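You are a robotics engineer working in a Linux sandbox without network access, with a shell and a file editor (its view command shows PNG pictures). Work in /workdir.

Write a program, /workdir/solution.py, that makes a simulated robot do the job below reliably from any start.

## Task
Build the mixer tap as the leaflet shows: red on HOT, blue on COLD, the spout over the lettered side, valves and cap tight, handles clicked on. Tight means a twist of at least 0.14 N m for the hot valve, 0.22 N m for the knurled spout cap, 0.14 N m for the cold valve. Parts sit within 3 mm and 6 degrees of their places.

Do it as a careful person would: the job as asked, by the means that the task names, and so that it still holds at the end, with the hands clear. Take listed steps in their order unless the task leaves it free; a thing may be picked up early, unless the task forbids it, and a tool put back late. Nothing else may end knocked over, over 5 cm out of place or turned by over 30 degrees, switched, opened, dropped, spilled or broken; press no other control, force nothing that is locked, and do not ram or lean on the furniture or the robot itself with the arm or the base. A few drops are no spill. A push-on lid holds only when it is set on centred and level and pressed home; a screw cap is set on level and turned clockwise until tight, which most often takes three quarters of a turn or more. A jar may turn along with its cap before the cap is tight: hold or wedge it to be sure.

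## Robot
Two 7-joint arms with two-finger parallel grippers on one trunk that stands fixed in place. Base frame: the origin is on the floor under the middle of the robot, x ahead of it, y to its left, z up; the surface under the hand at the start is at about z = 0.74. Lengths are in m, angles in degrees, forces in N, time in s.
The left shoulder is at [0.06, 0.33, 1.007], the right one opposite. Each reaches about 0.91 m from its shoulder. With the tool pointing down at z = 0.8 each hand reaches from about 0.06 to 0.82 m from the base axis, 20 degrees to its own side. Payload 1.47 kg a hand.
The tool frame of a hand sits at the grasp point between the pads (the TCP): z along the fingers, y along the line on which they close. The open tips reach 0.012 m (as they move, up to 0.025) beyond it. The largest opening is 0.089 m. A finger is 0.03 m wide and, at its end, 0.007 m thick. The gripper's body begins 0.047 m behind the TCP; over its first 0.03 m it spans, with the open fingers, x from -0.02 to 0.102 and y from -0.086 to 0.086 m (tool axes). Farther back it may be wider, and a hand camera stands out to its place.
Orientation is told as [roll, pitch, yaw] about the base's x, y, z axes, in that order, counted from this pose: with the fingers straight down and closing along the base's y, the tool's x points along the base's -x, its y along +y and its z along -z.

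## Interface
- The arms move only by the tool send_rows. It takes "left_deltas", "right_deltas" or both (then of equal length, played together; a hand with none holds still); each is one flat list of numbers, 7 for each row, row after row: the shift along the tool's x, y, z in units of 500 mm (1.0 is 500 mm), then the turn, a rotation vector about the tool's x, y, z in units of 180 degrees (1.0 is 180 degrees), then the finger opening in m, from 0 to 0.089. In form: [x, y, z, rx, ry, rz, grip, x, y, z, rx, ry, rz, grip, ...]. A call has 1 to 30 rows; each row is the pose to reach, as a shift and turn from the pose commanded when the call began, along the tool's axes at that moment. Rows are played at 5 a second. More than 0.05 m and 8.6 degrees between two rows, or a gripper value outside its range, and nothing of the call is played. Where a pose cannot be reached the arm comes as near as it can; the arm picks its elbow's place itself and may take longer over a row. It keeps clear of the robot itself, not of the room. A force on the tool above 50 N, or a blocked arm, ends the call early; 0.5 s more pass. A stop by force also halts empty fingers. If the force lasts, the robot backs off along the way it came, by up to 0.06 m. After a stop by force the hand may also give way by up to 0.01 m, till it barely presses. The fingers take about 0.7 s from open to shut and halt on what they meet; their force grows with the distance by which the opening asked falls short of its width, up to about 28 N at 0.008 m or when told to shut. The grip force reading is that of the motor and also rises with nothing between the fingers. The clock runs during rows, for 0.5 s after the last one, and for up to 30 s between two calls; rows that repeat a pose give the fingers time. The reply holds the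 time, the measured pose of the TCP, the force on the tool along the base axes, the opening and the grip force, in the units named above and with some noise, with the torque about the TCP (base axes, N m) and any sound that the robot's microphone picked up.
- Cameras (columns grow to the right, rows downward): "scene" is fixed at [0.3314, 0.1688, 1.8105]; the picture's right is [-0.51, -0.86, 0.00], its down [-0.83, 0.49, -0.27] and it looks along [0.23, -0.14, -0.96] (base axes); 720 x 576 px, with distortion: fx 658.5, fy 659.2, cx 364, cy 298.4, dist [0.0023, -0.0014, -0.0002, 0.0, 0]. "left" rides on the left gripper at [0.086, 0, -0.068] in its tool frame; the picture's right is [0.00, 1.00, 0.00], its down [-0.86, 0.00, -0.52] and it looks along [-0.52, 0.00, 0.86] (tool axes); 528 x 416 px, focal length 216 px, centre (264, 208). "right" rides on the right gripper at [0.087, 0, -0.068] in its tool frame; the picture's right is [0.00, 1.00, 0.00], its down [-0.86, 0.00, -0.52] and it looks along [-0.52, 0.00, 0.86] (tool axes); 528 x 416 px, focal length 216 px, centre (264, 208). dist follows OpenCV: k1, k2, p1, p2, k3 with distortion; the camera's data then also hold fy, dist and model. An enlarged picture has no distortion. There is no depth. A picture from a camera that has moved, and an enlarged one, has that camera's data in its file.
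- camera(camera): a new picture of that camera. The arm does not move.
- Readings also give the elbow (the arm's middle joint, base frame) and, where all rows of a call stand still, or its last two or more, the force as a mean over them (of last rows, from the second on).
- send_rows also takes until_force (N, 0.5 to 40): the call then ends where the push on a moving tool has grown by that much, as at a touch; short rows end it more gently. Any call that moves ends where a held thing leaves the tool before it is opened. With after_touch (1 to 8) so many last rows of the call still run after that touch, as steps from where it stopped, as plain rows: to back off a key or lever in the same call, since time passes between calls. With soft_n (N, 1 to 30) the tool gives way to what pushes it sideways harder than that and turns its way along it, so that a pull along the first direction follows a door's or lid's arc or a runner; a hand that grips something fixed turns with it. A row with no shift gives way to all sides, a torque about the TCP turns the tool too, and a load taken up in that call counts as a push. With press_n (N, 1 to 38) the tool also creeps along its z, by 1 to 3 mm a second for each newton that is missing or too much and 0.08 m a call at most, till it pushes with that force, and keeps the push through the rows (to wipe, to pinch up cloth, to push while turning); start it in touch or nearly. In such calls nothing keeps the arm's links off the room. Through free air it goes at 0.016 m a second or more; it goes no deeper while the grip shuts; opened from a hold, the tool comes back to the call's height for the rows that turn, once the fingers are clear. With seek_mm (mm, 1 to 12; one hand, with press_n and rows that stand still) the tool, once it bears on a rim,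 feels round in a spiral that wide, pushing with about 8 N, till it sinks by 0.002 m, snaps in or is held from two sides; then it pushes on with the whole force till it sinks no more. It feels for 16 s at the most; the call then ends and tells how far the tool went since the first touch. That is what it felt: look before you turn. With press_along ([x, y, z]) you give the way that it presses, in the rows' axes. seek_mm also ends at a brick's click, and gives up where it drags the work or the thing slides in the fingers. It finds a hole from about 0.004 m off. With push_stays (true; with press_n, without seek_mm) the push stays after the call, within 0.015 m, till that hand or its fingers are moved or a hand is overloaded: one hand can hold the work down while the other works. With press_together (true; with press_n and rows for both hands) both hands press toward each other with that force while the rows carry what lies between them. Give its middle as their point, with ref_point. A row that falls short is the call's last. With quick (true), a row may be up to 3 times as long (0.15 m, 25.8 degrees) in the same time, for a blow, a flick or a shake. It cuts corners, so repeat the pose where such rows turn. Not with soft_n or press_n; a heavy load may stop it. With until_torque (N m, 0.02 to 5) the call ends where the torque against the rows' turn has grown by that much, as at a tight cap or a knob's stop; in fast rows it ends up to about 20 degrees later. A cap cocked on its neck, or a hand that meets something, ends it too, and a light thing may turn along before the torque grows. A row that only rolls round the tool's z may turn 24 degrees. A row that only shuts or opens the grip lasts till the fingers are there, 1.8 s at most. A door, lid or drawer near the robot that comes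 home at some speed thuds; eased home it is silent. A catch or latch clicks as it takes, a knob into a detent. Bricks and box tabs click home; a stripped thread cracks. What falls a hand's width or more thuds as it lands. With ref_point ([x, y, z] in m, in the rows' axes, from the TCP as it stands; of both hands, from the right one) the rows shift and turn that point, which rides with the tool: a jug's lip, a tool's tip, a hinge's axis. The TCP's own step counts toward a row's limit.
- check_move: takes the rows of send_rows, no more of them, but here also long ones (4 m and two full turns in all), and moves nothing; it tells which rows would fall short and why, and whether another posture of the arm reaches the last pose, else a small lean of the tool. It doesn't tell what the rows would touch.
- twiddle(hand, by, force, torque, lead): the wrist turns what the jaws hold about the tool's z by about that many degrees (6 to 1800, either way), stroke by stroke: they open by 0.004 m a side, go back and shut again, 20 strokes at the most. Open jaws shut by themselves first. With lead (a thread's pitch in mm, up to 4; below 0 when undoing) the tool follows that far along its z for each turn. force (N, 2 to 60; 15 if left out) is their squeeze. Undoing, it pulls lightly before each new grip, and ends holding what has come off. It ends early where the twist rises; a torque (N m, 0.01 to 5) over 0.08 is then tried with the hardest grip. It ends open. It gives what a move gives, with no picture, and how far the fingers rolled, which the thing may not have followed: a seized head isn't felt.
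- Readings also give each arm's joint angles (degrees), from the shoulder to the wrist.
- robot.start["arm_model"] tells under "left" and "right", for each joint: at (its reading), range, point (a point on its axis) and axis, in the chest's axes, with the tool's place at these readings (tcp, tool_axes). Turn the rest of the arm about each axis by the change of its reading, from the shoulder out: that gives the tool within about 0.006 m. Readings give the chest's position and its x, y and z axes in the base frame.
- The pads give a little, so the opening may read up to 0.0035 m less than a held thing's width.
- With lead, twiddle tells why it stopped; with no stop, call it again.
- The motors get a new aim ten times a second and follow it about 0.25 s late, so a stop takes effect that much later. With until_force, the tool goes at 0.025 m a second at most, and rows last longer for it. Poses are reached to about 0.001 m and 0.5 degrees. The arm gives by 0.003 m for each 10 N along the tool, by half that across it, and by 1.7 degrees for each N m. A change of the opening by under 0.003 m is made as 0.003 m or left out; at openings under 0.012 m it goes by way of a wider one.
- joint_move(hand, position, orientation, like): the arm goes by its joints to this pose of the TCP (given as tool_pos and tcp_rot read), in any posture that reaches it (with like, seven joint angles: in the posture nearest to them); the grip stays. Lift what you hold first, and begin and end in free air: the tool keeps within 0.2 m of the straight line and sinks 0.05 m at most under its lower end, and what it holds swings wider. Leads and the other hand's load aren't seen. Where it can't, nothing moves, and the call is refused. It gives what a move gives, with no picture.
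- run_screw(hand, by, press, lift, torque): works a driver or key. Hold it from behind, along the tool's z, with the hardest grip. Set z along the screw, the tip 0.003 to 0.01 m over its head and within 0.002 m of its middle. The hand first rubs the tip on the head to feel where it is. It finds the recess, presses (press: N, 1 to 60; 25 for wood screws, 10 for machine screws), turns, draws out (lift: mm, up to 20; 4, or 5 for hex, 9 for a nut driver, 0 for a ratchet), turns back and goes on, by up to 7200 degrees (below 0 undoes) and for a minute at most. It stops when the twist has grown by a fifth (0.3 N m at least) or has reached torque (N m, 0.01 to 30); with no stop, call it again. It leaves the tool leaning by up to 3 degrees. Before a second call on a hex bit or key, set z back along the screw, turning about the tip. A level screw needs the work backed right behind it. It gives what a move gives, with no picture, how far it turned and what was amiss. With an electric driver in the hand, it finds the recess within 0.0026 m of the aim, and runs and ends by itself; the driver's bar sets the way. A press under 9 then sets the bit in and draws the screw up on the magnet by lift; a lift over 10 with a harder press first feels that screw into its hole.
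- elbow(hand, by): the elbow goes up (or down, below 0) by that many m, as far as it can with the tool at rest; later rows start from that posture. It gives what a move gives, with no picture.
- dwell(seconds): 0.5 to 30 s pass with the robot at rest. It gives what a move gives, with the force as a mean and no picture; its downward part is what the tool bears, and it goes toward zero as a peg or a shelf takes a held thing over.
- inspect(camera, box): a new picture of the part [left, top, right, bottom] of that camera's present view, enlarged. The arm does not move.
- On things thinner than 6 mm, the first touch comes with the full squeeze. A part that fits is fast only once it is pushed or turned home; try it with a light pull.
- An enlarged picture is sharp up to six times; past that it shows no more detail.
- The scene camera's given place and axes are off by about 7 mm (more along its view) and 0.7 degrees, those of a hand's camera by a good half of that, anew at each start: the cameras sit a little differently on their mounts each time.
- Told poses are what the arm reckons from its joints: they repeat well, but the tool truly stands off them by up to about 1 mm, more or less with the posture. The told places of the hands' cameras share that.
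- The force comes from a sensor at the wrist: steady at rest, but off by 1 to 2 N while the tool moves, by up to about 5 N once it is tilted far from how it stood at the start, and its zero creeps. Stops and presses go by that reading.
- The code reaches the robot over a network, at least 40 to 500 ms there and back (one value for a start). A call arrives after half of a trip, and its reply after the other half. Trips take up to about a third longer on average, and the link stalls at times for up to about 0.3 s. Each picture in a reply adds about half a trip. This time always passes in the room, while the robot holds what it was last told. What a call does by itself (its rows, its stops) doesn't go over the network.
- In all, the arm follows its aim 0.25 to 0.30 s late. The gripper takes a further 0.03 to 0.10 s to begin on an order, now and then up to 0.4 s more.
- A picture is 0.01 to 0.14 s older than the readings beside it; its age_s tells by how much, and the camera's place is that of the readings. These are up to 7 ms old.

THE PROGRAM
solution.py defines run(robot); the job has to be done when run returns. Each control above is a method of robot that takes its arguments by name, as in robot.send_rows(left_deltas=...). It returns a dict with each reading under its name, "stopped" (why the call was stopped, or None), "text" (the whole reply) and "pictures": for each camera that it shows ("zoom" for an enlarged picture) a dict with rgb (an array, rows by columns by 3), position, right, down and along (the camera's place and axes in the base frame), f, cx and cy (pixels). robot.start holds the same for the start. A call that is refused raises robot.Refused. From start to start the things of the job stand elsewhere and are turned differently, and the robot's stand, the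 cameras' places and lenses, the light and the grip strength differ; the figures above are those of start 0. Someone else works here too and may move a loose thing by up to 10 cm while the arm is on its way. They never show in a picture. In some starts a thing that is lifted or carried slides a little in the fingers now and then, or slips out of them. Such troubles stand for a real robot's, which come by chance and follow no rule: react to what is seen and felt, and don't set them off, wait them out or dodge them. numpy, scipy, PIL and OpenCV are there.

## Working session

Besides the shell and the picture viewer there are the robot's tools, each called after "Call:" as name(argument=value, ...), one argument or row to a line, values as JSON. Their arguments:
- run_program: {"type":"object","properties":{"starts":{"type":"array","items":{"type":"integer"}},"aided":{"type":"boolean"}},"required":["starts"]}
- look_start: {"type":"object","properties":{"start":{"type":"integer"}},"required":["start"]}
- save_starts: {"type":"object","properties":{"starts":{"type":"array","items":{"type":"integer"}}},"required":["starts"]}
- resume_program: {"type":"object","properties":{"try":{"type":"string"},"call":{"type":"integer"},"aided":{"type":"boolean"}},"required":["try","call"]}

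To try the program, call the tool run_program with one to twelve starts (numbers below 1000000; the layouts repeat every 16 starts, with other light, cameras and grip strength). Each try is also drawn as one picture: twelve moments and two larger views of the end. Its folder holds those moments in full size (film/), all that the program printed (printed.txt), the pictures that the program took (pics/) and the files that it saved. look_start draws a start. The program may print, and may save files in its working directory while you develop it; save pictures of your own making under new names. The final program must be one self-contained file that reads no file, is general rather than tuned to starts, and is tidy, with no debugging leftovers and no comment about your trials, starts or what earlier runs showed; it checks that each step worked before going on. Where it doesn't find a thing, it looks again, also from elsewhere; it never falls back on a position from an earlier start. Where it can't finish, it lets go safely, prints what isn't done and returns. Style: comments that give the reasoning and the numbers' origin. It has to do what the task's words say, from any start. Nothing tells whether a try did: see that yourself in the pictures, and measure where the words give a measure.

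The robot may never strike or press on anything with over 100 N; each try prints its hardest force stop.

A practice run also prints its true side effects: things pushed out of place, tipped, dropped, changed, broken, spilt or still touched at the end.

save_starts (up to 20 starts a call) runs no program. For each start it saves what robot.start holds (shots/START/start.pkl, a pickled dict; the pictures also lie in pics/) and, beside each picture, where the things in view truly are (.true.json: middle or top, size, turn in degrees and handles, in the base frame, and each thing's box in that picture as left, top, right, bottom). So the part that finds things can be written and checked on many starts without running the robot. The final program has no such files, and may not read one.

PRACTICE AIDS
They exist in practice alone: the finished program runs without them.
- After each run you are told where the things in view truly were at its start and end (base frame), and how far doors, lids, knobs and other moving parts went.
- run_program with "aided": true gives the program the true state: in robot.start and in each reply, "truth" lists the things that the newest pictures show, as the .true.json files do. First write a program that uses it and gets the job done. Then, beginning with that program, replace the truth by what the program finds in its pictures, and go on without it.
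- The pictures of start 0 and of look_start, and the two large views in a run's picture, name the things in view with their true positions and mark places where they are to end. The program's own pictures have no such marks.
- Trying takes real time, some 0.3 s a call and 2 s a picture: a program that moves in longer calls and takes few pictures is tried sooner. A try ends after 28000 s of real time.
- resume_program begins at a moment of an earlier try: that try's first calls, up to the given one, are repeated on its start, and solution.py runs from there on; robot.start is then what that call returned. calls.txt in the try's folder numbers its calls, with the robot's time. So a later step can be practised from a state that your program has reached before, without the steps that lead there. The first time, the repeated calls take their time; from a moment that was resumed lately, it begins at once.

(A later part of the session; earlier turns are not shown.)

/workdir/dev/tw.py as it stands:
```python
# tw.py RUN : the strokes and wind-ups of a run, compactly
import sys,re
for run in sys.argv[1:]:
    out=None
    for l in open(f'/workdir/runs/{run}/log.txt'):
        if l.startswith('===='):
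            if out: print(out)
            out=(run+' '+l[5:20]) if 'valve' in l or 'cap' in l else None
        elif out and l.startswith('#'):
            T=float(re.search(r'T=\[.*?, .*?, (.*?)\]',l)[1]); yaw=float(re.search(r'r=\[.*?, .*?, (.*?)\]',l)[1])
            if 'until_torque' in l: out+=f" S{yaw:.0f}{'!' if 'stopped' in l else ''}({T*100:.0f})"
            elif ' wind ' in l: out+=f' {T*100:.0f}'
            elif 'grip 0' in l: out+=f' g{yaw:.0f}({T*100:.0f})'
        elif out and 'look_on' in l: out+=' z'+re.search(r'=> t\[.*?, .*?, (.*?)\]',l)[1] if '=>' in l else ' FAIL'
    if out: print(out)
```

Call:
run_program(
  starts=[0,1,3,5,6,8,10,11,12,13,14,15],
)

```text
start 0: the simulator could not run this start; take another

start 1: the simulator could not run this start; take another

start 3: the simulator could not run this start; take another

start 5: the program ran to its end; ended at 956 s after 448 calls; force stops 0; side effects: none; picture: runs/016_start5/film.png
truly, at the start (base frame, m): marble tap deck middle [0.624, 0.162, 0.794], turned -178.0 degrees; chrome base ring middle [0.58, 0.322, 0.75], turned -90.0 degrees; chrome shroud middle [0.485, 0.367, 0.758], turned -160.0 degrees; chrome base ring middle [0.565, -0.118, 0.75], turned -98.0 degrees; chrome shroud middle [0.54, -0.287, 0.762], turned -98.0 degrees; white glide ring middle [0.675, 0.412, 0.748], turned -90.0 degrees; swan neck spout middle [0.663, -0.279, 0.779], turned -8.0 degrees; hot valve middle [0.475, 0.45, 0.753], turned -31.0 degrees; hot cross handle middle [0.675, 0.322, 0.758], turned -90.0 degrees; cold valve middle [0.521, -0.186, 0.757], turned -68.0 degrees; cold cross handle middle [0.659, -0.132, 0.758], turned -98.0 degrees; knurled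 spout cap middle [0.675, 0.497, 0.755], turned -90.0 degrees; second tap tray middle [0.626, -0.219, 0.753], turned -98.0 degrees
truly, at the end (base frame, m): marble tap deck middle [0.624, 0.162, 0.794], turned -178.0 degrees; chrome base ring middle [0.712, 0.151, 0.779], turned -103.0 degrees; chrome shroud middle [0.712, 0.151, 0.803], turned 172.0 degrees; chrome base ring middle [0.536, 0.144, 0.779], turned -84.0 degrees; chrome shroud middle [0.536, 0.144, 0.803], turned -38.0 degrees; white glide ring middle [0.624, 0.148, 0.785], turned -92.0 degrees; swan neck spout middle [0.622, 0.202, 0.825], turned -178.0 degrees; hot valve middle [0.712, 0.151, 0.81], turned -37.0 degrees; hot cross handle middle [0.712, 0.151, 0.838], turned -88.0 degrees; cold valve middle [0.536, 0.144, 0.81], turned 8.0 degrees; cold cross handle middle [0.536, 0.144, 0.838], turned -88.0 degrees; knurled spout cap middle [0.624, 0.148, 0.846], turned -128.0 degrees; first tap tray middle [0.655, 0.413, 0.747], turned -90.0 degrees; second tap tray middle [0.626, -0.219, 0.753], turned -98.0 degrees
11 fitted

start 6: the simulator could not run this start; take another

start 8: the program ran to its end; ended at 1177 s after 509 calls; force stops 0; side effects: none; picture: runs/016_start8/film.png
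truly, at the start (base frame, m): marble tap deck middle [0.553, 0.089, 0.794], turned 17.0 degrees; chrome base ring middle [0.53, 0.322, 0.75], turned -90.0 degrees; chrome shroud middle [0.516, 0.51, 0.762], turned 0.0 degrees; chrome base ring middle [0.53, -0.122, 0.75], turned -90.0 degrees; chrome shroud middle [0.53, -0.292, 0.762], turned -90.0 degrees; white glide ring middle [0.625, 0.412, 0.748], turned -90.0 degrees; swan neck spout middle [0.65, -0.267, 0.779], turned 0.0 degrees; hot valve middle [0.525, 0.45, 0.757], turned -47.0 degrees; hot cross handle middle [0.625, 0.322, 0.758], turned -90.0 degrees; cold valve middle [0.426, -0.145, 0.753], turned -174.0 degrees; cold cross handle middle [0.625, -0.122, 0.758], turned -90.0 degrees; knurled spout cap middle [0.625, 0.497, 0.755], turned -90.0 degrees; second tap tray middle [0.605, -0.212, 0.753], turned -90.0 degrees
truly, at the end (base frame, m): marble tap deck middle [0.554, 0.089, 0.794], turned 17.0 degrees; chrome base ring middle [0.466, 0.076, 0.779], turned -118.0 degrees; chrome shroud middle [0.465, 0.076, 0.803], turned -57.0 degrees; chrome base ring middle [0.633, 0.128, 0.779], turned -58.0 degrees; chrome shroud middle [0.633, 0.128, 0.803], turned -7.0 degrees; white glide ring middle [0.55, 0.102, 0.785], turned -149.0 degrees; swan neck spout middle [0.566, 0.05, 0.825], turned 17.0 degrees; hot valve middle [0.465, 0.076, 0.81], turned 171.0 degrees; hot cross handle middle [0.465, 0.076, 0.838], turned -163.0 degrees; cold valve middle [0.633, 0.128, 0.81], turned 66.0 degrees; cold cross handle middle [0.633, 0.128, 0.838], turned -72.0 degrees; knurled spout cap middle [0.549, 0.102, 0.846], turned -144.0 degrees; first tap tray middle [0.605, 0.412, 0.747], turned -90.0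 degrees; second tap tray middle [0.605, -0.212, 0.753], turned -90.0 degrees
11 fitted

start 10: the simulator could not run this start; take another

start 11: the program ran to its end; ended at 945 s after 448 calls; force stops 0; side effects: none; picture: runs/016_start11/film.png
truly, at the start (base frame, m): marble tap deck middle [0.656, 0.234, 0.794], turned -158.0 degrees; chrome base ring middle [0.58, 0.422, 0.75], turned -90.0 degrees; chrome shroud middle [0.364, 0.474, 0.758], turned -113.0 degrees; chrome base ring middle [0.58, -0.022, 0.75], turned -90.0 degrees; chrome shroud middle [0.58, -0.192, 0.762], turned -90.0 degrees; white glide ring middle [0.675, 0.512, 0.748], turned -90.0 degrees; swan neck spout middle [0.7, -0.167, 0.779], turned 0.0 degrees; hot valve middle [0.552, 0.597, 0.757], turned 50.0 degrees; hot cross handle middle [0.675, 0.422, 0.758], turned -90.0 degrees; cold valve middle [0.451, -0.05, 0.753], turned 174.0 degrees; cold cross handle middle [0.675, -0.022, 0.758], turned -90.0 degrees; knurled spout cap middle [0.675, 0.597, 0.755], turned -90.0 degrees; second tap tray middle [0.655, -0.112, 0.753], turned -90.0 degrees
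truly, at the end (base frame, m): marble tap deck middle [0.656, 0.234, 0.794], turned -158.0 degrees; chrome base ring middle [0.743, 0.254, 0.779], turned -113.0 degrees; chrome shroud middle [0.742, 0.254, 0.803], turned -151.0 degrees; chrome base ring middle [0.58, 0.188, 0.779], turned -68.0 degrees; chrome shroud middle [0.58, 0.188, 0.803], turned -39.0 degrees; white glide ring middle [0.661, 0.22, 0.785], turned -115.0 degrees; swan neck spout middle [0.643, 0.272, 0.825], turned -160.0 degrees; hot valve middle [0.743, 0.254, 0.81], turned 13.0 degrees; hot cross handle middle [0.743, 0.254, 0.838], turned -69.0 degrees; cold valve middle [0.58, 0.188, 0.81], turned 56.0 degrees; cold cross handle middle [0.58, 0.188, 0.838], turned -68.0 degrees; knurled spout cap middle [0.661, 0.221, 0.846], turned -142.0 degrees; first tap tray middle [0.655, 0.512, 0.747], turned -90.0 degrees
11 fitted

start 12: the simulator could not run this start; take another

start 13: the simulator could not run this start; take another

start 14: the program ran to its end; ended at 1255 s after 568 calls; force stops 0; side effects: none; picture: runs/016_start14/film.png
truly, at the start (base frame, m): marble tap deck middle [0.655, 0.056, 0.794], turned -165.0 degrees; chrome base ring middle [0.597, 0.279, 0.75], turned -82.0 degrees; chrome shroud middle [0.486, 0.448, 0.758], turned 78.0 degrees; chrome base ring middle [0.63, -0.172, 0.75], turned -90.0 degrees; chrome shroud middle [0.63, -0.342, 0.762], turned -90.0 degrees; white glide ring middle [0.678, 0.382, 0.748], turned -82.0 degrees; swan neck spout middle [0.75, -0.317, 0.779], turned 0.0 degrees; hot valve middle [0.575, 0.451, 0.757], turned 142.0 degrees; hot cross handle middle [0.691, 0.293, 0.758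], turned -82.0 degrees; cold valve middle [0.472, -0.198, 0.753], turned 165.0 degrees; cold cross handle middle [0.725, -0.172, 0.758], turned -90.0 degrees; knurled spout cap middle [0.666, 0.466, 0.755], turned -82.0 degrees; second tap tray middle [0.705, -0.262, 0.753], turned -90.0 degrees; first tap tray middle [0.659, 0.379, 0.747], turned -82.0 degrees
truly, at the end (base frame, m): marble tap deck middle [0.622, 0.071, 0.794], turned -169.0 degrees; chrome base ring middle [0.711, 0.075, 0.779], turned -101.0 degrees; chrome shroud middle [0.712, 0.074, 0.803], turned 44.0 degrees; chrome base ring middle [0.538, 0.039, 0.779], turned -48.0 degrees; chrome shroud middle [0.539, 0.041, 0.803], turned -48.0 degrees; white glide ring middle [0.625, 0.057, 0.785], turned -88.0 degrees; swan neck spout middle [0.615, 0.111, 0.825], turned -170.0 degrees; hot valve middle [0.711, 0.074, 0.81], turned -178.0 degrees; hot cross handle middle [0.711, 0.074, 0.838], turned -79.0 degrees; cold valve middle [0.538, 0.04, 0.81], turned 165.0 degrees; cold cross handle middle [0.538, 0.04, 0.838], turned -79.0 degrees; knurled spout cap middle [0.625, 0.057, 0.846], turned -128.0 degrees; first tap tray middle [0.658, 0.379, 0.747], turned -82.0 degrees; second tap tray middle [0.705, -0.262, 0.753], turned -90.0 degrees
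11 fitted

start 15: the simulator could not run this start; take another
```

```bash
cd /workdir; ls runs | grep 016; du -sh runs; df -h /workdir | tail -1; for d in runs/016_*; do echo $d $(ls $d | tr '\n' ' ') $(du -sm $d | cut -f1)MB; done; cd dev; python3 tw.py 016_start5 016_start8 016_start11 016_start14 | cut -c1-330; grep -E "^(red|blue|base|shr|gl|sp|cap|Look|Draw|Not|The).*\.$" /workdir/runs/016_start*/log.txt | cut -c14-150
```

```text
016_start0
016_start1
016_start10
016_start11
016_start12
016_start13
016_start14
016_start15
016_start3
016_start5
016_start6
016_start8
1.1G	runs
/dev/vda        252G  2.6G   79G   4% /
runs/016_start0 log.txt pics printed.txt solution.py 19MB
runs/016_start1 log.txt pics printed.txt solution.py 14MB
runs/016_start10 log.txt pics printed.txt solution.py 18MB
runs/016_start11 calls.txt film film.png log.pkl log.txt notes.pkl pics printed.txt solution.py 42MB
runs/016_start12 log.txt pics printed.txt solution.py 16MB
runs/016_start13 log.txt pics printed.txt solution.py 19MB
runs/016_start14 calls.txt film film.png log.pkl log.txt notes.pkl pics printed.txt solution.py 68MB
runs/016_start15 log.txt pics printed.txt solution.py 17MB
runs/016_start3 log.txt pics printed.txt solution.py 19MB
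runs/016_start5 calls.txt film film.png log.pkl log.txt notes.pkl pics printed.txt solution.py 42MB
runs/016_start6 log.txt pics printed.txt solution.py 18MB
runs/016_start8 calls.txt film film.png log.pkl log.txt notes.pkl pics printed.txt solution.py 45MB
016_start5 red valve on HO g59(3) g48(0) z4.54 g-103(-2) S30(3) g-90(-1) S30(-1) g-90(0) S30(1) g-90(0) S30(0) g-90(-2) S149!(-11) g-91(0) 11 13 14 15 17 18 17 21 21 23 z0.48
016_start5 blue valve on C g-158(2) g-150(-1) z4.57 g-118(-4) S24(2) g-96(-4) S24(1) g-96(-2) S24(0) g-96(-2) S24(1) g-96(2) S139!(-17) g-101(-2) 15 15 16 17 18 20 22 23 z-0.14
016_start5 cap on the post g-165(-2) z3.65 g-73(-1) S27(0) g-63(-4) S27(1) g-63(1) S27(1) g-63(-5) S27(2) g-63(-7) S-81!(-21) g-65(-2) 14 11 25 12 28 41 29 41 z-0.26
016_start8 red valve on HO g42(-2) g-151(1) z4.64 g-133(0) S13(2) g-108(-1) S13(3) g-107(0) S13(3) g-107(0) S13(3) g-106(0) S127!(-12) g-112(-1) 11 13 15 15 16 15 20 21 22 23 24 z0.03
016_start8 blue valve on C g-84(-6) g-176(0) z4.5 g-118(0) S26(3) g-94(0) S26(2) g-94(0) S26(3) g-94(1) S26(2) g-94(0) S143!(-11) g-96(0) 10 12 14 14 14 17 19 17 20 23 24 24 z0.13
016_start8 cap on the post g150(-1) z4.58 g-74(0) S20(1) g-70(-2) S20(1) g-70(-3) S20(3) g-70(2) S20(5) g-70(-4) S-84!(-13) g-69(-4) 14 21 39 25 32 28 20 6 21 19 29 42 37 z-0.01
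016_start11 red valve on HO g-40(-9) g-154(1) z4.55 g-53(0) S39(3) g-81(0) S38(3) g-82(0) S38(4) g-81(2) S38(1) g-82(1) S-152!(-11) g-92(-1) 11 13 15 16 17 18 19 21 21 25 z0.06
016_start11 blue valve on C g-96(-3) g150(0) z4.49 g-68(1) S30(3) g-91(0) S30(3) g-90(1) S30(3) g-90(2) S30(3) g-90(2) S-168!(-11) g-108(0) 13 13 14 16 18 19 19 19 23 25 24 z-0.02
016_start11 cap on the post g-165(2) z4.11 g-69(0) S35(4) g-55(0) S34(-3) g-56(-2) S35(5) g-56(5) S35(3) g-55(5) S-78!(-7) g-63(-7) 21 17 38 33 21 21 24 24 13 29 33 25 31 27 31 27 28 18 11 12 S-127!(-35) g-66(7) 53 z-0.26
016_start14 red valve on HO g-127(6) g149(1) z3.59 g-123(1) S24(3) g-96(1) S23(4) g-97(3) S23(5) g-97(2) S23(3) g-97(0) S137!(-8) g-103(2) 14 14 15 16 18 18 21 23 24 25 z-0.69
016_start14 blue valve on C g-104(7) g-147(1) z4.94 g-78(3) S14(5) g-107(0) S14(3) g-106(1) S14(3) g-106(1) S14(5) g-107(0) S-177!(-7) g-117(3) 12 13 14 16 17 18 19 21 23 24 25 25 24 z0.42
016_start14 cap on the post g-165(1) z3.22 g-79(2) S19(4) g-71(0) S20(5) g-70(2) S19(1) g-71(-2) S19(-1) g-71(-3) S-88!(-22) g-72(-9) 23 18 11 48 35 39 z-0.23
/016_start11/log.txt:spout on the post: the fingers met something beside the spout.
/016_start11/log.txt:The tap is built.
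/016_start14/log.txt:spout on the post: the right arm stopped in row 24 (right hand): the held thing left the tool; the commanded pose is
/016_start14/log.txt:spout on the post: the spout is not over the lettered side.
/016_start14/log.txt:spout on the post: no way to grip the spout.
/016_start14/log.txt:The tap is built.
/016_start5/log.txt:spout on the post: the spout is not over the lettered side.
/016_start5/log.txt:The tap is built.
/016_start8/log.txt:shroud on COLD: the shroud is not where it was.
/016_start8/log.txt:The tap is built.
```

```bash
cd /workdir; ls; ls runs | tail -30; wc -l dev/src/*.py; ls -la runs/016_start0 runs/016_start5
```

```text
dev
pics
runs
shots
show_truth.py
solution.py
start0
010_start0
010_start17
010_start18
010_start19
011_start1
011_start14
011_start4
011_start7
012_start2
012_start4
012_start7
012_start9
013_start2
013_start4
013_start7
013_start9
014_start7
015_start7
016_start0
016_start1
016_start10
016_start11
016_start12
016_start13
016_start14
016_start15
016_start3
016_start5
016_start6
016_start8
  250 dev/src/a_geometry.py
  114 dev/src/b_models.py
  235 dev/src/c_vision.py
  187 dev/src/d_arm.py
  118 dev/src/e_plan.py
  305 dev/src/f_bench.py
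  175 dev/src/g_job.py
  374 dev/src/h_steps.py
 1758 total
runs/016_start0:
total 112
drwxr-xr-x  4 agent agent  4096 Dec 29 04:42 .
drwxr-xr-x 40 agent agent  4096 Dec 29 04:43 ..
drwxr-xr-x  2 agent agent  4096 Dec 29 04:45 .link
-rw-r--r--  1 agent agent   217 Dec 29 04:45 log.txt
drwxr-xr-x  2 agent agent  4096 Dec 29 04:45 pics
-rw-r--r--  1 agent agent     0 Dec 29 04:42 printed.txt
-rw-r--r--  1 agent agent 90318 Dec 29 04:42 solution.py

runs/016_start5:
total 5364
drwxr-xr-x  4 agent agent    4096 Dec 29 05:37 .
drwxr-xr-x 40 agent agent    4096 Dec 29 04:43 ..
-rw-r--r--  1 agent agent    9461 Jan  1  1970 calls.txt
drwxr-xr-x  2 agent agent    4096 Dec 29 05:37 film
-rw-r--r--  1 agent agent 1591671 Jan  1  1970 film.png
-rw-r--r--  1 agent agent 3431392 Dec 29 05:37 log.pkl
-rw-r--r--  1 agent agent   27622 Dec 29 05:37 log.txt
-rw-r--r--  1 agent agent  297036 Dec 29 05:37 notes.pkl
drwxr-xr-x  2 agent agent   12288 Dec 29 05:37 pics
-rw-r--r--  1 agent agent      10 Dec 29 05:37 printed.txt
-rw-r--r--  1 agent agent   90318 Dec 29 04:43 solution.py
```

```bash
cd /workdir; cat dev/src/a_geometry.py dev/src/b_models.py
```

```text
"""Build the mixer tap as its leaflet shows.

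Every thing on the table has a small measured model: edges for the cameras and
solids for clearance.  The hand cameras are calibrated on the deck, each part is
found by fitting its edges, and it is looked at again before it is gripped, in
the fingers, and after it is let go.  Lengths are in mm and angles in degrees;
metres appear only in the calls to the robot.  Poses are 4 x 4 matrices.
"""
import itertools

import cv2
import numpy as np
from scipy.spatial.transform import Rotation

TABLE = 740.0       # height of the table top, from the robot's description
UP = np.array([0.0, 0.0, 1.0])
HERE = np.zeros((1, 3))


class Trouble(Exception):
    """A step went wrong in a way that a fresh look and a new attempt may mend."""


# ------------------------------------------------------------------ geometry

def shift(x=0.0, y=0.0, z=0.0):
    pose = np.eye(4)
    pose[:3, 3] = x, y, z
    return pose


def turn(x=0.0, y=0.0, z=0.0):
    """The turn given by a rotation vector in degrees."""
    pose = np.eye(4)
    pose[:3, :3] = cv2.Rodrigues(np.radians([x, y, z], dtype=float))[0]
    return pose


def turn_of(pose):
    return Rotation.from_matrix(pose[:3, :3]).as_rotvec(degrees=True)


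def inverse(pose):
    return shift(*(-pose[:3, 3] @ pose[:3, :3])) @ axes_of(pose).T


def axes_of(pose):
    axes = np.eye(4)
    axes[:3, :3] = pose[:3, :3]
    return axes


def apply(pose, points):
    return np.asarray(points, float) @ pose[:3, :3].T + pose[:3, 3]


def length(vectors):
    return np.sqrt(np.einsum('...i,...i', vectors, vectors))


def unit(vectors):
    vectors = np.asarray(vectors, float)
    return vectors / np.maximum(length(vectors), 1e-9)[..., None]


def bearing(vector):
    return np.degrees(np.arctan2(vector[1], vector[0]))


def between(a, b):
    return np.degrees(np.arccos(np.clip(unit(a) @ unit(b), -1, 1)))


def wrapped(angle, period=360.0):
    return (angle + period / 2) % period - period / 2


def swing(a, b):
    """The shortest turn that takes direction a to direction b."""
    return turn(*(unit(np.cross(a, b)) * between(a, b)))


def frame_of(y, z):
    """Axes with y along a direction, and z as near to another as may be."""
    x, axes = unit(np.cross(y, z)), np.eye(4)
    axes[:3, :3] = np.c_[x, unit(y), np.cross(x, unit(y))]
    return axes


def grid(*ranges):
    return np.stack(np.meshgrid(*ranges, indexing='ij'), -1).reshape(-1, len(ranges))


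def steps(half, step):
    count = int(round(half / step))
    return np.arange(-count, count + 1) * float(step)


class Shape:
    """Edges that a camera can see and solids that take up room, in a thing's own frame."""

    def __init__(self):
        self.points, self.tangents = np.zeros((0, 3)), np.zeros((0, 3))
        self.rods, self.balls, self.solids = [], [], []
        self.skin = np.zeros((0, 3))        # points on the solids, for clearance tests

    def _edge(self, points, tangents):
        self.points = np.vstack([self.points, points])
        self.tangents = np.vstack([self.tangents, np.broadcast_to(tangents, points.shape)])

    def _solid(self, distance, skin):
        self.solids.append(distance)
        self.skin = np.vstack([self.skin, skin])
        self.middle = (self.skin.min(0) + self.skin.max(0)) / 2
        self.radius = length(self.skin - self.middle).max()

    @staticmethod
    def _spokes(count):
        angle = np.arange(count) * 2 * np.pi / count
        return np.c_[np.cos(angle), np.sin(angle), np.zeros(count)]

    def circles(self, *radius_height, at=(0, 0)):
        for radius, z in radius_height:
            spokes = self._spokes(int(16 + 1.3 * radius))
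            self._edge(spokes * radius + [*at, z], np.cross(UP, spokes))
        return self

    def line(self, a, b, count):
        # The ends are left out, because corners are rounded.
        a, b = np.array(a, float), np.array(b, float)
        self._edge(np.linspace(a, b, count + 2)[1:-1], unit(b - a))
        return self

    def polygon(self, corners, count):
        for a, b in zip(corners, np.roll(corners, 1, axis=0)):
            self.line(a, b, count)
        return self

    def rod(self, a, b, radius, count=7):
        """A round bar, of which the camera sees two outlines that depend on where it stands."""
        self.rods.append((np.linspace(a, b, count + 2)[1:-1], unit(np.subtract(b, a)), radius))
        return self

    def tube(self, inner, outer, low, high, at=(0, 0)):
        def distance(p):
            r = np.hypot(p[..., 0] - at[0], p[..., 1] - at[1])
            radial = np.maximum(r - outer, inner - r) if inner else r - outer
            axial = np.maximum(p[..., 2] - high, low - p[..., 2])
            return (np.hypot(np.maximum(radial, 0), np.maximum(axial, 0))
                    + np.minimum(np.maximum(radial, axial), 0))
        levels = np.linspace(low, high, int((high - low) / 12) + 2)
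        self._solid(distance, np.vstack([self._spokes(18) * outer + [*at, z] for z in levels]))
        return self

    def box(self, low, high, pose=np.eye(4), pitch=12):
        low, high = np.minimum(low, high), np.maximum(low, high)
        back = inverse(pose)

        def distance(p):
            out = np.abs(apply(back, p) - (low + high) / 2) - (high - low) / 2
            return length(np.maximum(out, 0)) + np.minimum(out.max(-1), 0)
        lattice = grid(*[np.linspace(a, b, int((b - a) / pitch) + 2) for a, b in zip(low, high)])
        self._solid(distance, apply(pose, lattice[((lattice == low) | (lattice == high)).any(1)]))
        return self

    def capsule(self, a, b, radius):
        a, b = np.array(a, float), np.array(b, float)

        def distance(p):
            along = np.clip((p - a) @ (b - a) / max((b - a) @ (b - a), 1e-9), 0, 1)
            return length(p - a - along[..., None] * (b - a)) - radius
        core = np.linspace(a, b, int(length(b - a) / 12) + 1 + bool((a != b).any()))
        rays = unit([r for r in grid(*[(-1, 0, 1)] * 3) if 0 < np.abs(r).sum() < 3])
        self._solid(distance, (core[:, None] + rays * radius).reshape(-1, 3))
        return self

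    def add(self, other, pose):
        """Take in another shape that sits at a pose on this one."""
        back = inverse(pose)
        self._edge(apply(pose, other.points), other.tangents @ pose[:3, :3].T)
        self.rods += [(apply(pose, core), pose[:3, :3] @ axis, r) for core, axis, r in other.rods]
        self.balls += [(apply(pose, centre), r) for centre, r in other.balls]
        self._solid(lambda p: other.distance(apply(back, p)), apply(pose, other.skin))
        return self

    def distance(self, points):
        return np.min([solid(points) for solid in self.solids], axis=0)

    def outline(self, eye):
        """Edge points and their tangents as seen from `eye`, hidden ones included."""
        points, tangents = [self.points], [self.tangents]
        for core, axis, radius in self.rods:
            out = eye - core[0] - axis * ((eye - core[0]) @ axis)
            ratio = min(radius / max(length(out), 1e-6), 1.0)
            for side in (-1, 1):
                across = side * np.cross(axis, unit(out)) * np.sqrt(1 - ratio ** 2)
                points.append(core + radius * (unit(out) * ratio + across))
                tangents.append(np.tile(axis, (len(core), 1)))
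        for centre, radius in self.balls:
            spokes = apply(swing(UP, eye - centre), self._spokes(14))
            points.append(centre + spokes * radius)
            tangents.append(np.cross(unit(eye - centre), spokes))
        return np.vstack(points), np.vstack(tangents)


class Body:
    """A shape at a pose in the robot's base frame."""

    def __init__(self, shape, pose, name='', colour=None):
        self.shape, self.pose, self.name, self.colour = shape, pose, name, colour

    @property
    def middle(self):
        return apply(self.pose, self.shape.middle)

    @property
    def hub(self):
        """The point of its axis that is half way up."""
        return apply(self.pose, self.shape.middle * UP)

    @property
    def tilt(self):
        return between(self.pose[:3, 2], UP)

    def at(self, pose):
        return Body(self.shape, pose, self.name, self.colour)

    def skin(self):
        return apply(self.pose, self.shape.skin)

    def distance(self, points, cap=30.0):
        """Signed distance of the points from this body, counted up to `cap`."""
        local = apply(inverse(self.pose), points)
        near = ((local > self.shape.skin.min(0) - cap)
                & (local < self.shape.skin.max(0) + cap)).all(-1)
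        result = np.full(near.shape, cap)
        if near.any():
            result[near] = np.minimum(self.shape.distance(local[near]), cap)
        return result


def gap(body, others):
    """The least distance from a body to the table and to the other bodies."""
    skin = body.skin()
    least = skin[:, 2].min() - TABLE
    for other in others:
        if length(other.middle - body.middle) < other.shape.radius + body.shape.radius + 30:
            least = min(least, other.distance(skin).min())
    return least


# -------------------------------------------------------------------- models
# All sizes were measured on enlarged pictures of the parts.  A part's origin is the
# middle of its foot and its z is its axis; the deck's x runs from HOT to COLD and
# its lettered side is towards -y.

FITTING = {'red': (-88.0, 15.0), 'blue': (88.0, 15.0), 'post': (0.0, 15.0)}
LABEL = {'red': np.array([-88.0, -38.0, 33.7]), 'blue': np.array([88.0, -38.0, 33.7])}
FLOORS = {'tray': (150, 140, 4), 'deck': (125, 60, 33)}     # half length, half width, height


def rectangle(middle, half_x, half_y):
    return np.array([[-1, -1, 0], [1, -1, 0], [1, 1, 0], [-1, 1, 0]]) * [half_x, half_y, 0] + middle


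def deck_shape():
    shape = Shape().box((-125, -60, 0), FLOORS['deck'], pitch=20)
    for colour in LABEL:
        at = FITTING[colour]
        shape.polygon(rectangle(LABEL[colour], 22.2, 11.05), 14)
        shape.circles((14, 58), (12, 58), (10.75, 56.7), (15.5, 56.5), (15.5, 33), at=at)
        shape.rod((*at, 33), (*at, 56), 15.5)
        shape.tube(10.75, 15.5, 30, 56.5, at).tube(12, 14, 50, 58, at)
    at = FITTING['post']
    shape.circles((6.5, 108), (8, 95), (11, 92.7), (11, 41), (20, 41), (22, 39), at=at)
    shape.rod((*at, 41), (*at, 92), 11, 12).rod((*at, 95), (*at, 106), 8, 4)
    return shape.tube(0, 21, 33, 41, at).tube(0, 11, 41, 93, at).tube(0, 7.7, 93, 107, at)


def valve_shape():
    shape = Shape().circles((8.8, 0), (3, 56))
    shape.rod((0, 0, 2), (0, 0, 16), 10.1).rod((0, 0, 34), (0, 0, 55), 4, 9)
    corners = np.array([apply(turn(z=60 * k), (0, 15.0, 0)) for k in range(6)])
    shape.polygon(corners + 16 * UP, 6).polygon(corners + 33 * UP, 6)
    for corner in corners:
        shape.line(corner + 16 * UP, corner + 33 * UP, 8)
    for k in range(3):      # three crossed slabs make the hexagon, 26 across its flats
        shape.box((-13, -7.5, 16), (13, 7.5, 33.5), turn(z=60 * k))
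    return shape.tube(0, 9.7, 0.5, 16).tube(0, 4, 33, 55.5)


def handle_shape():
    shape = Shape().circles((9, 28), (10.9, 0)).rod((0, 0, 0), (0, 0, 16), 10.9, 5)
    for k in range(4):
        root, neck, ball = (apply(turn(z=90 * k), (r, 0, 18.2)) for r in (10.5, 17.5, 22.6))
        shape.rod(root, neck, 4.2, 3).capsule(root, neck, 4.2).capsule(ball, ball, 5.85)
        shape.balls.append((ball, 5.85))
    return shape.tube(0, 10.9, 0, 26).tube(0, 9, 26, 28)


def spout_shape():
    """The neck runs along +x."""
    shape = Shape().circles((19, 45), (13, 45), (11.5, 43.5), (19, 0))
    shape.rod((0, 0, 0), (0, 0, 45), 19, 10).tube(11.5, 19, 0, 44.5)
    neck = [(x, 0, z) for x, z in ((24, 24), (36, 24), (72, 58), (110, 58), (116, 50), (116, 38))]
    for a, b in zip(neck, neck[1:]):
        shape.capsule(a, b, 8.9)
        if length(np.subtract(a, b)) > 11:
            shape.rod(a, b, 8.9, int(length(np.subtract(a, b)) / 4))
    shape.circles((10.4, 21.5), (10.4, 35.6), at=(116, 0)).tube(0, 10.4, 21.5, 35.6, (116, 0))
    return shape.rod((116, 0, 21), (116, 0, 36), 10.4, 4)


def tray_shape():
    shape = Shape().box((-150, -140, 0), FLOORS['tray'], pitch=100)
    for side in (-1, 1):
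        shape.box((side * 150, -140, 0), (side * 145, 140, 14), pitch=100)
        shape.box((-150, side * 140, 0), (150, side * 135, 14), pitch=100)
    return shape.polygon(rectangle((0, 0, 14), 149, 139), 24)


def leaflet_shape():
    """An A3 card on a stand that leans back along +x from its lower edge."""
    lean = shift(z=6) @ turn(y=30)
    shape = Shape().box((0, -210, -6), (4, 210, 297), lean, pitch=100)
    corners = [(0, -210, 0), (0, 210, 0), (0, 210, 297), (0, -210, 297)]
    return shape.polygon(apply(lean, corners), 30)


SHAPES = {
    'deck': deck_shape(), 'valve': valve_shape(), 'handle': handle_shape(),
    'spout': spout_shape(), 'tray': tray_shape(), 'leaflet': leaflet_shape(),
    'base ring': Shape().circles((23, 12), (16.2, 12), (26, 9), (26, 0), (16.2, 1.5))
                        .tube(16.2, 26, 0, 9).tube(16.2, 23, 9, 12),
    'glide ring': Shape().circles((19, 9), (11.6, 8), (19, 0), (11.6, 1)).tube(11.6, 19, 0, 9),
    'shroud': Shape().circles((5.1, 36), (19, 34.2), (20.5, 0)).rod((0, 0, 0), (0, 0, 30), 20.5, 9)
                     .tube(17, 20.5, 0, 31).tube(5.1, 19, 31, 34.2).tube(5.1, 8, 34, 36),
    'cap': Shape().circles((19, 16.8), (19, 0)).rod((0, 0, 1), (0, 0, 16), 19, 6)
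                  .tube(0, 18.8, 0, 16.8).tube(0, 12, 16, 20.5).tube(0, 4, 20, 23),
    'collar': Shape().circles((15, 9.8), (10.9, 8.8), (15, 0)).tube(10.9, 15, 0, 9.8),
    'peg': Shape().tube(0, 9, 0, 21),
}


def tip_reach(width):
    """How far the finger tips stand beyond the tool point.  The fingers swing on links of
    55 mm, which gives the 12 mm (open) to 25 mm of the robot's description."""
    return np.sqrt(55 ** 2 - (width / 2 - 9) ** 2) - 30


def hand_shape(width, camera):
    """The gripper at an opening, with its camera (a pose in the tool's frame) and the wrist."""
    shape, half, tip = Shape(), width / 2, tip_reach(width)
    for side in (-1, 1):
        shape.box((-15, side * half, tip - 46), (15, side * (half + 7), tip), pitch=4)
        shape.box((-9, side * (half + 7), tip - 46), (9, side * (half + 14), tip - 7), pitch=7)
        shape.box((-14, side * half, tip - 62), (14, side * (half + 20), tip - 40), pitch=9)
        shape.box((-8, side * half, -90), (8, side * (half + 42), tip - 58))
    shape.box((-22, -52, -85), (22, 52, -47), pitch=9)
    shape.box((-38, -55, -160), (38, 55, -85), pitch=20)
    shape.box((-60, -18, -128), (-30, 18, -76))
    shape.box((-17, -17, -26), (17, 17, 12), camera, pitch=9)
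    return shape.tube(0, 48, -300, -160)
```

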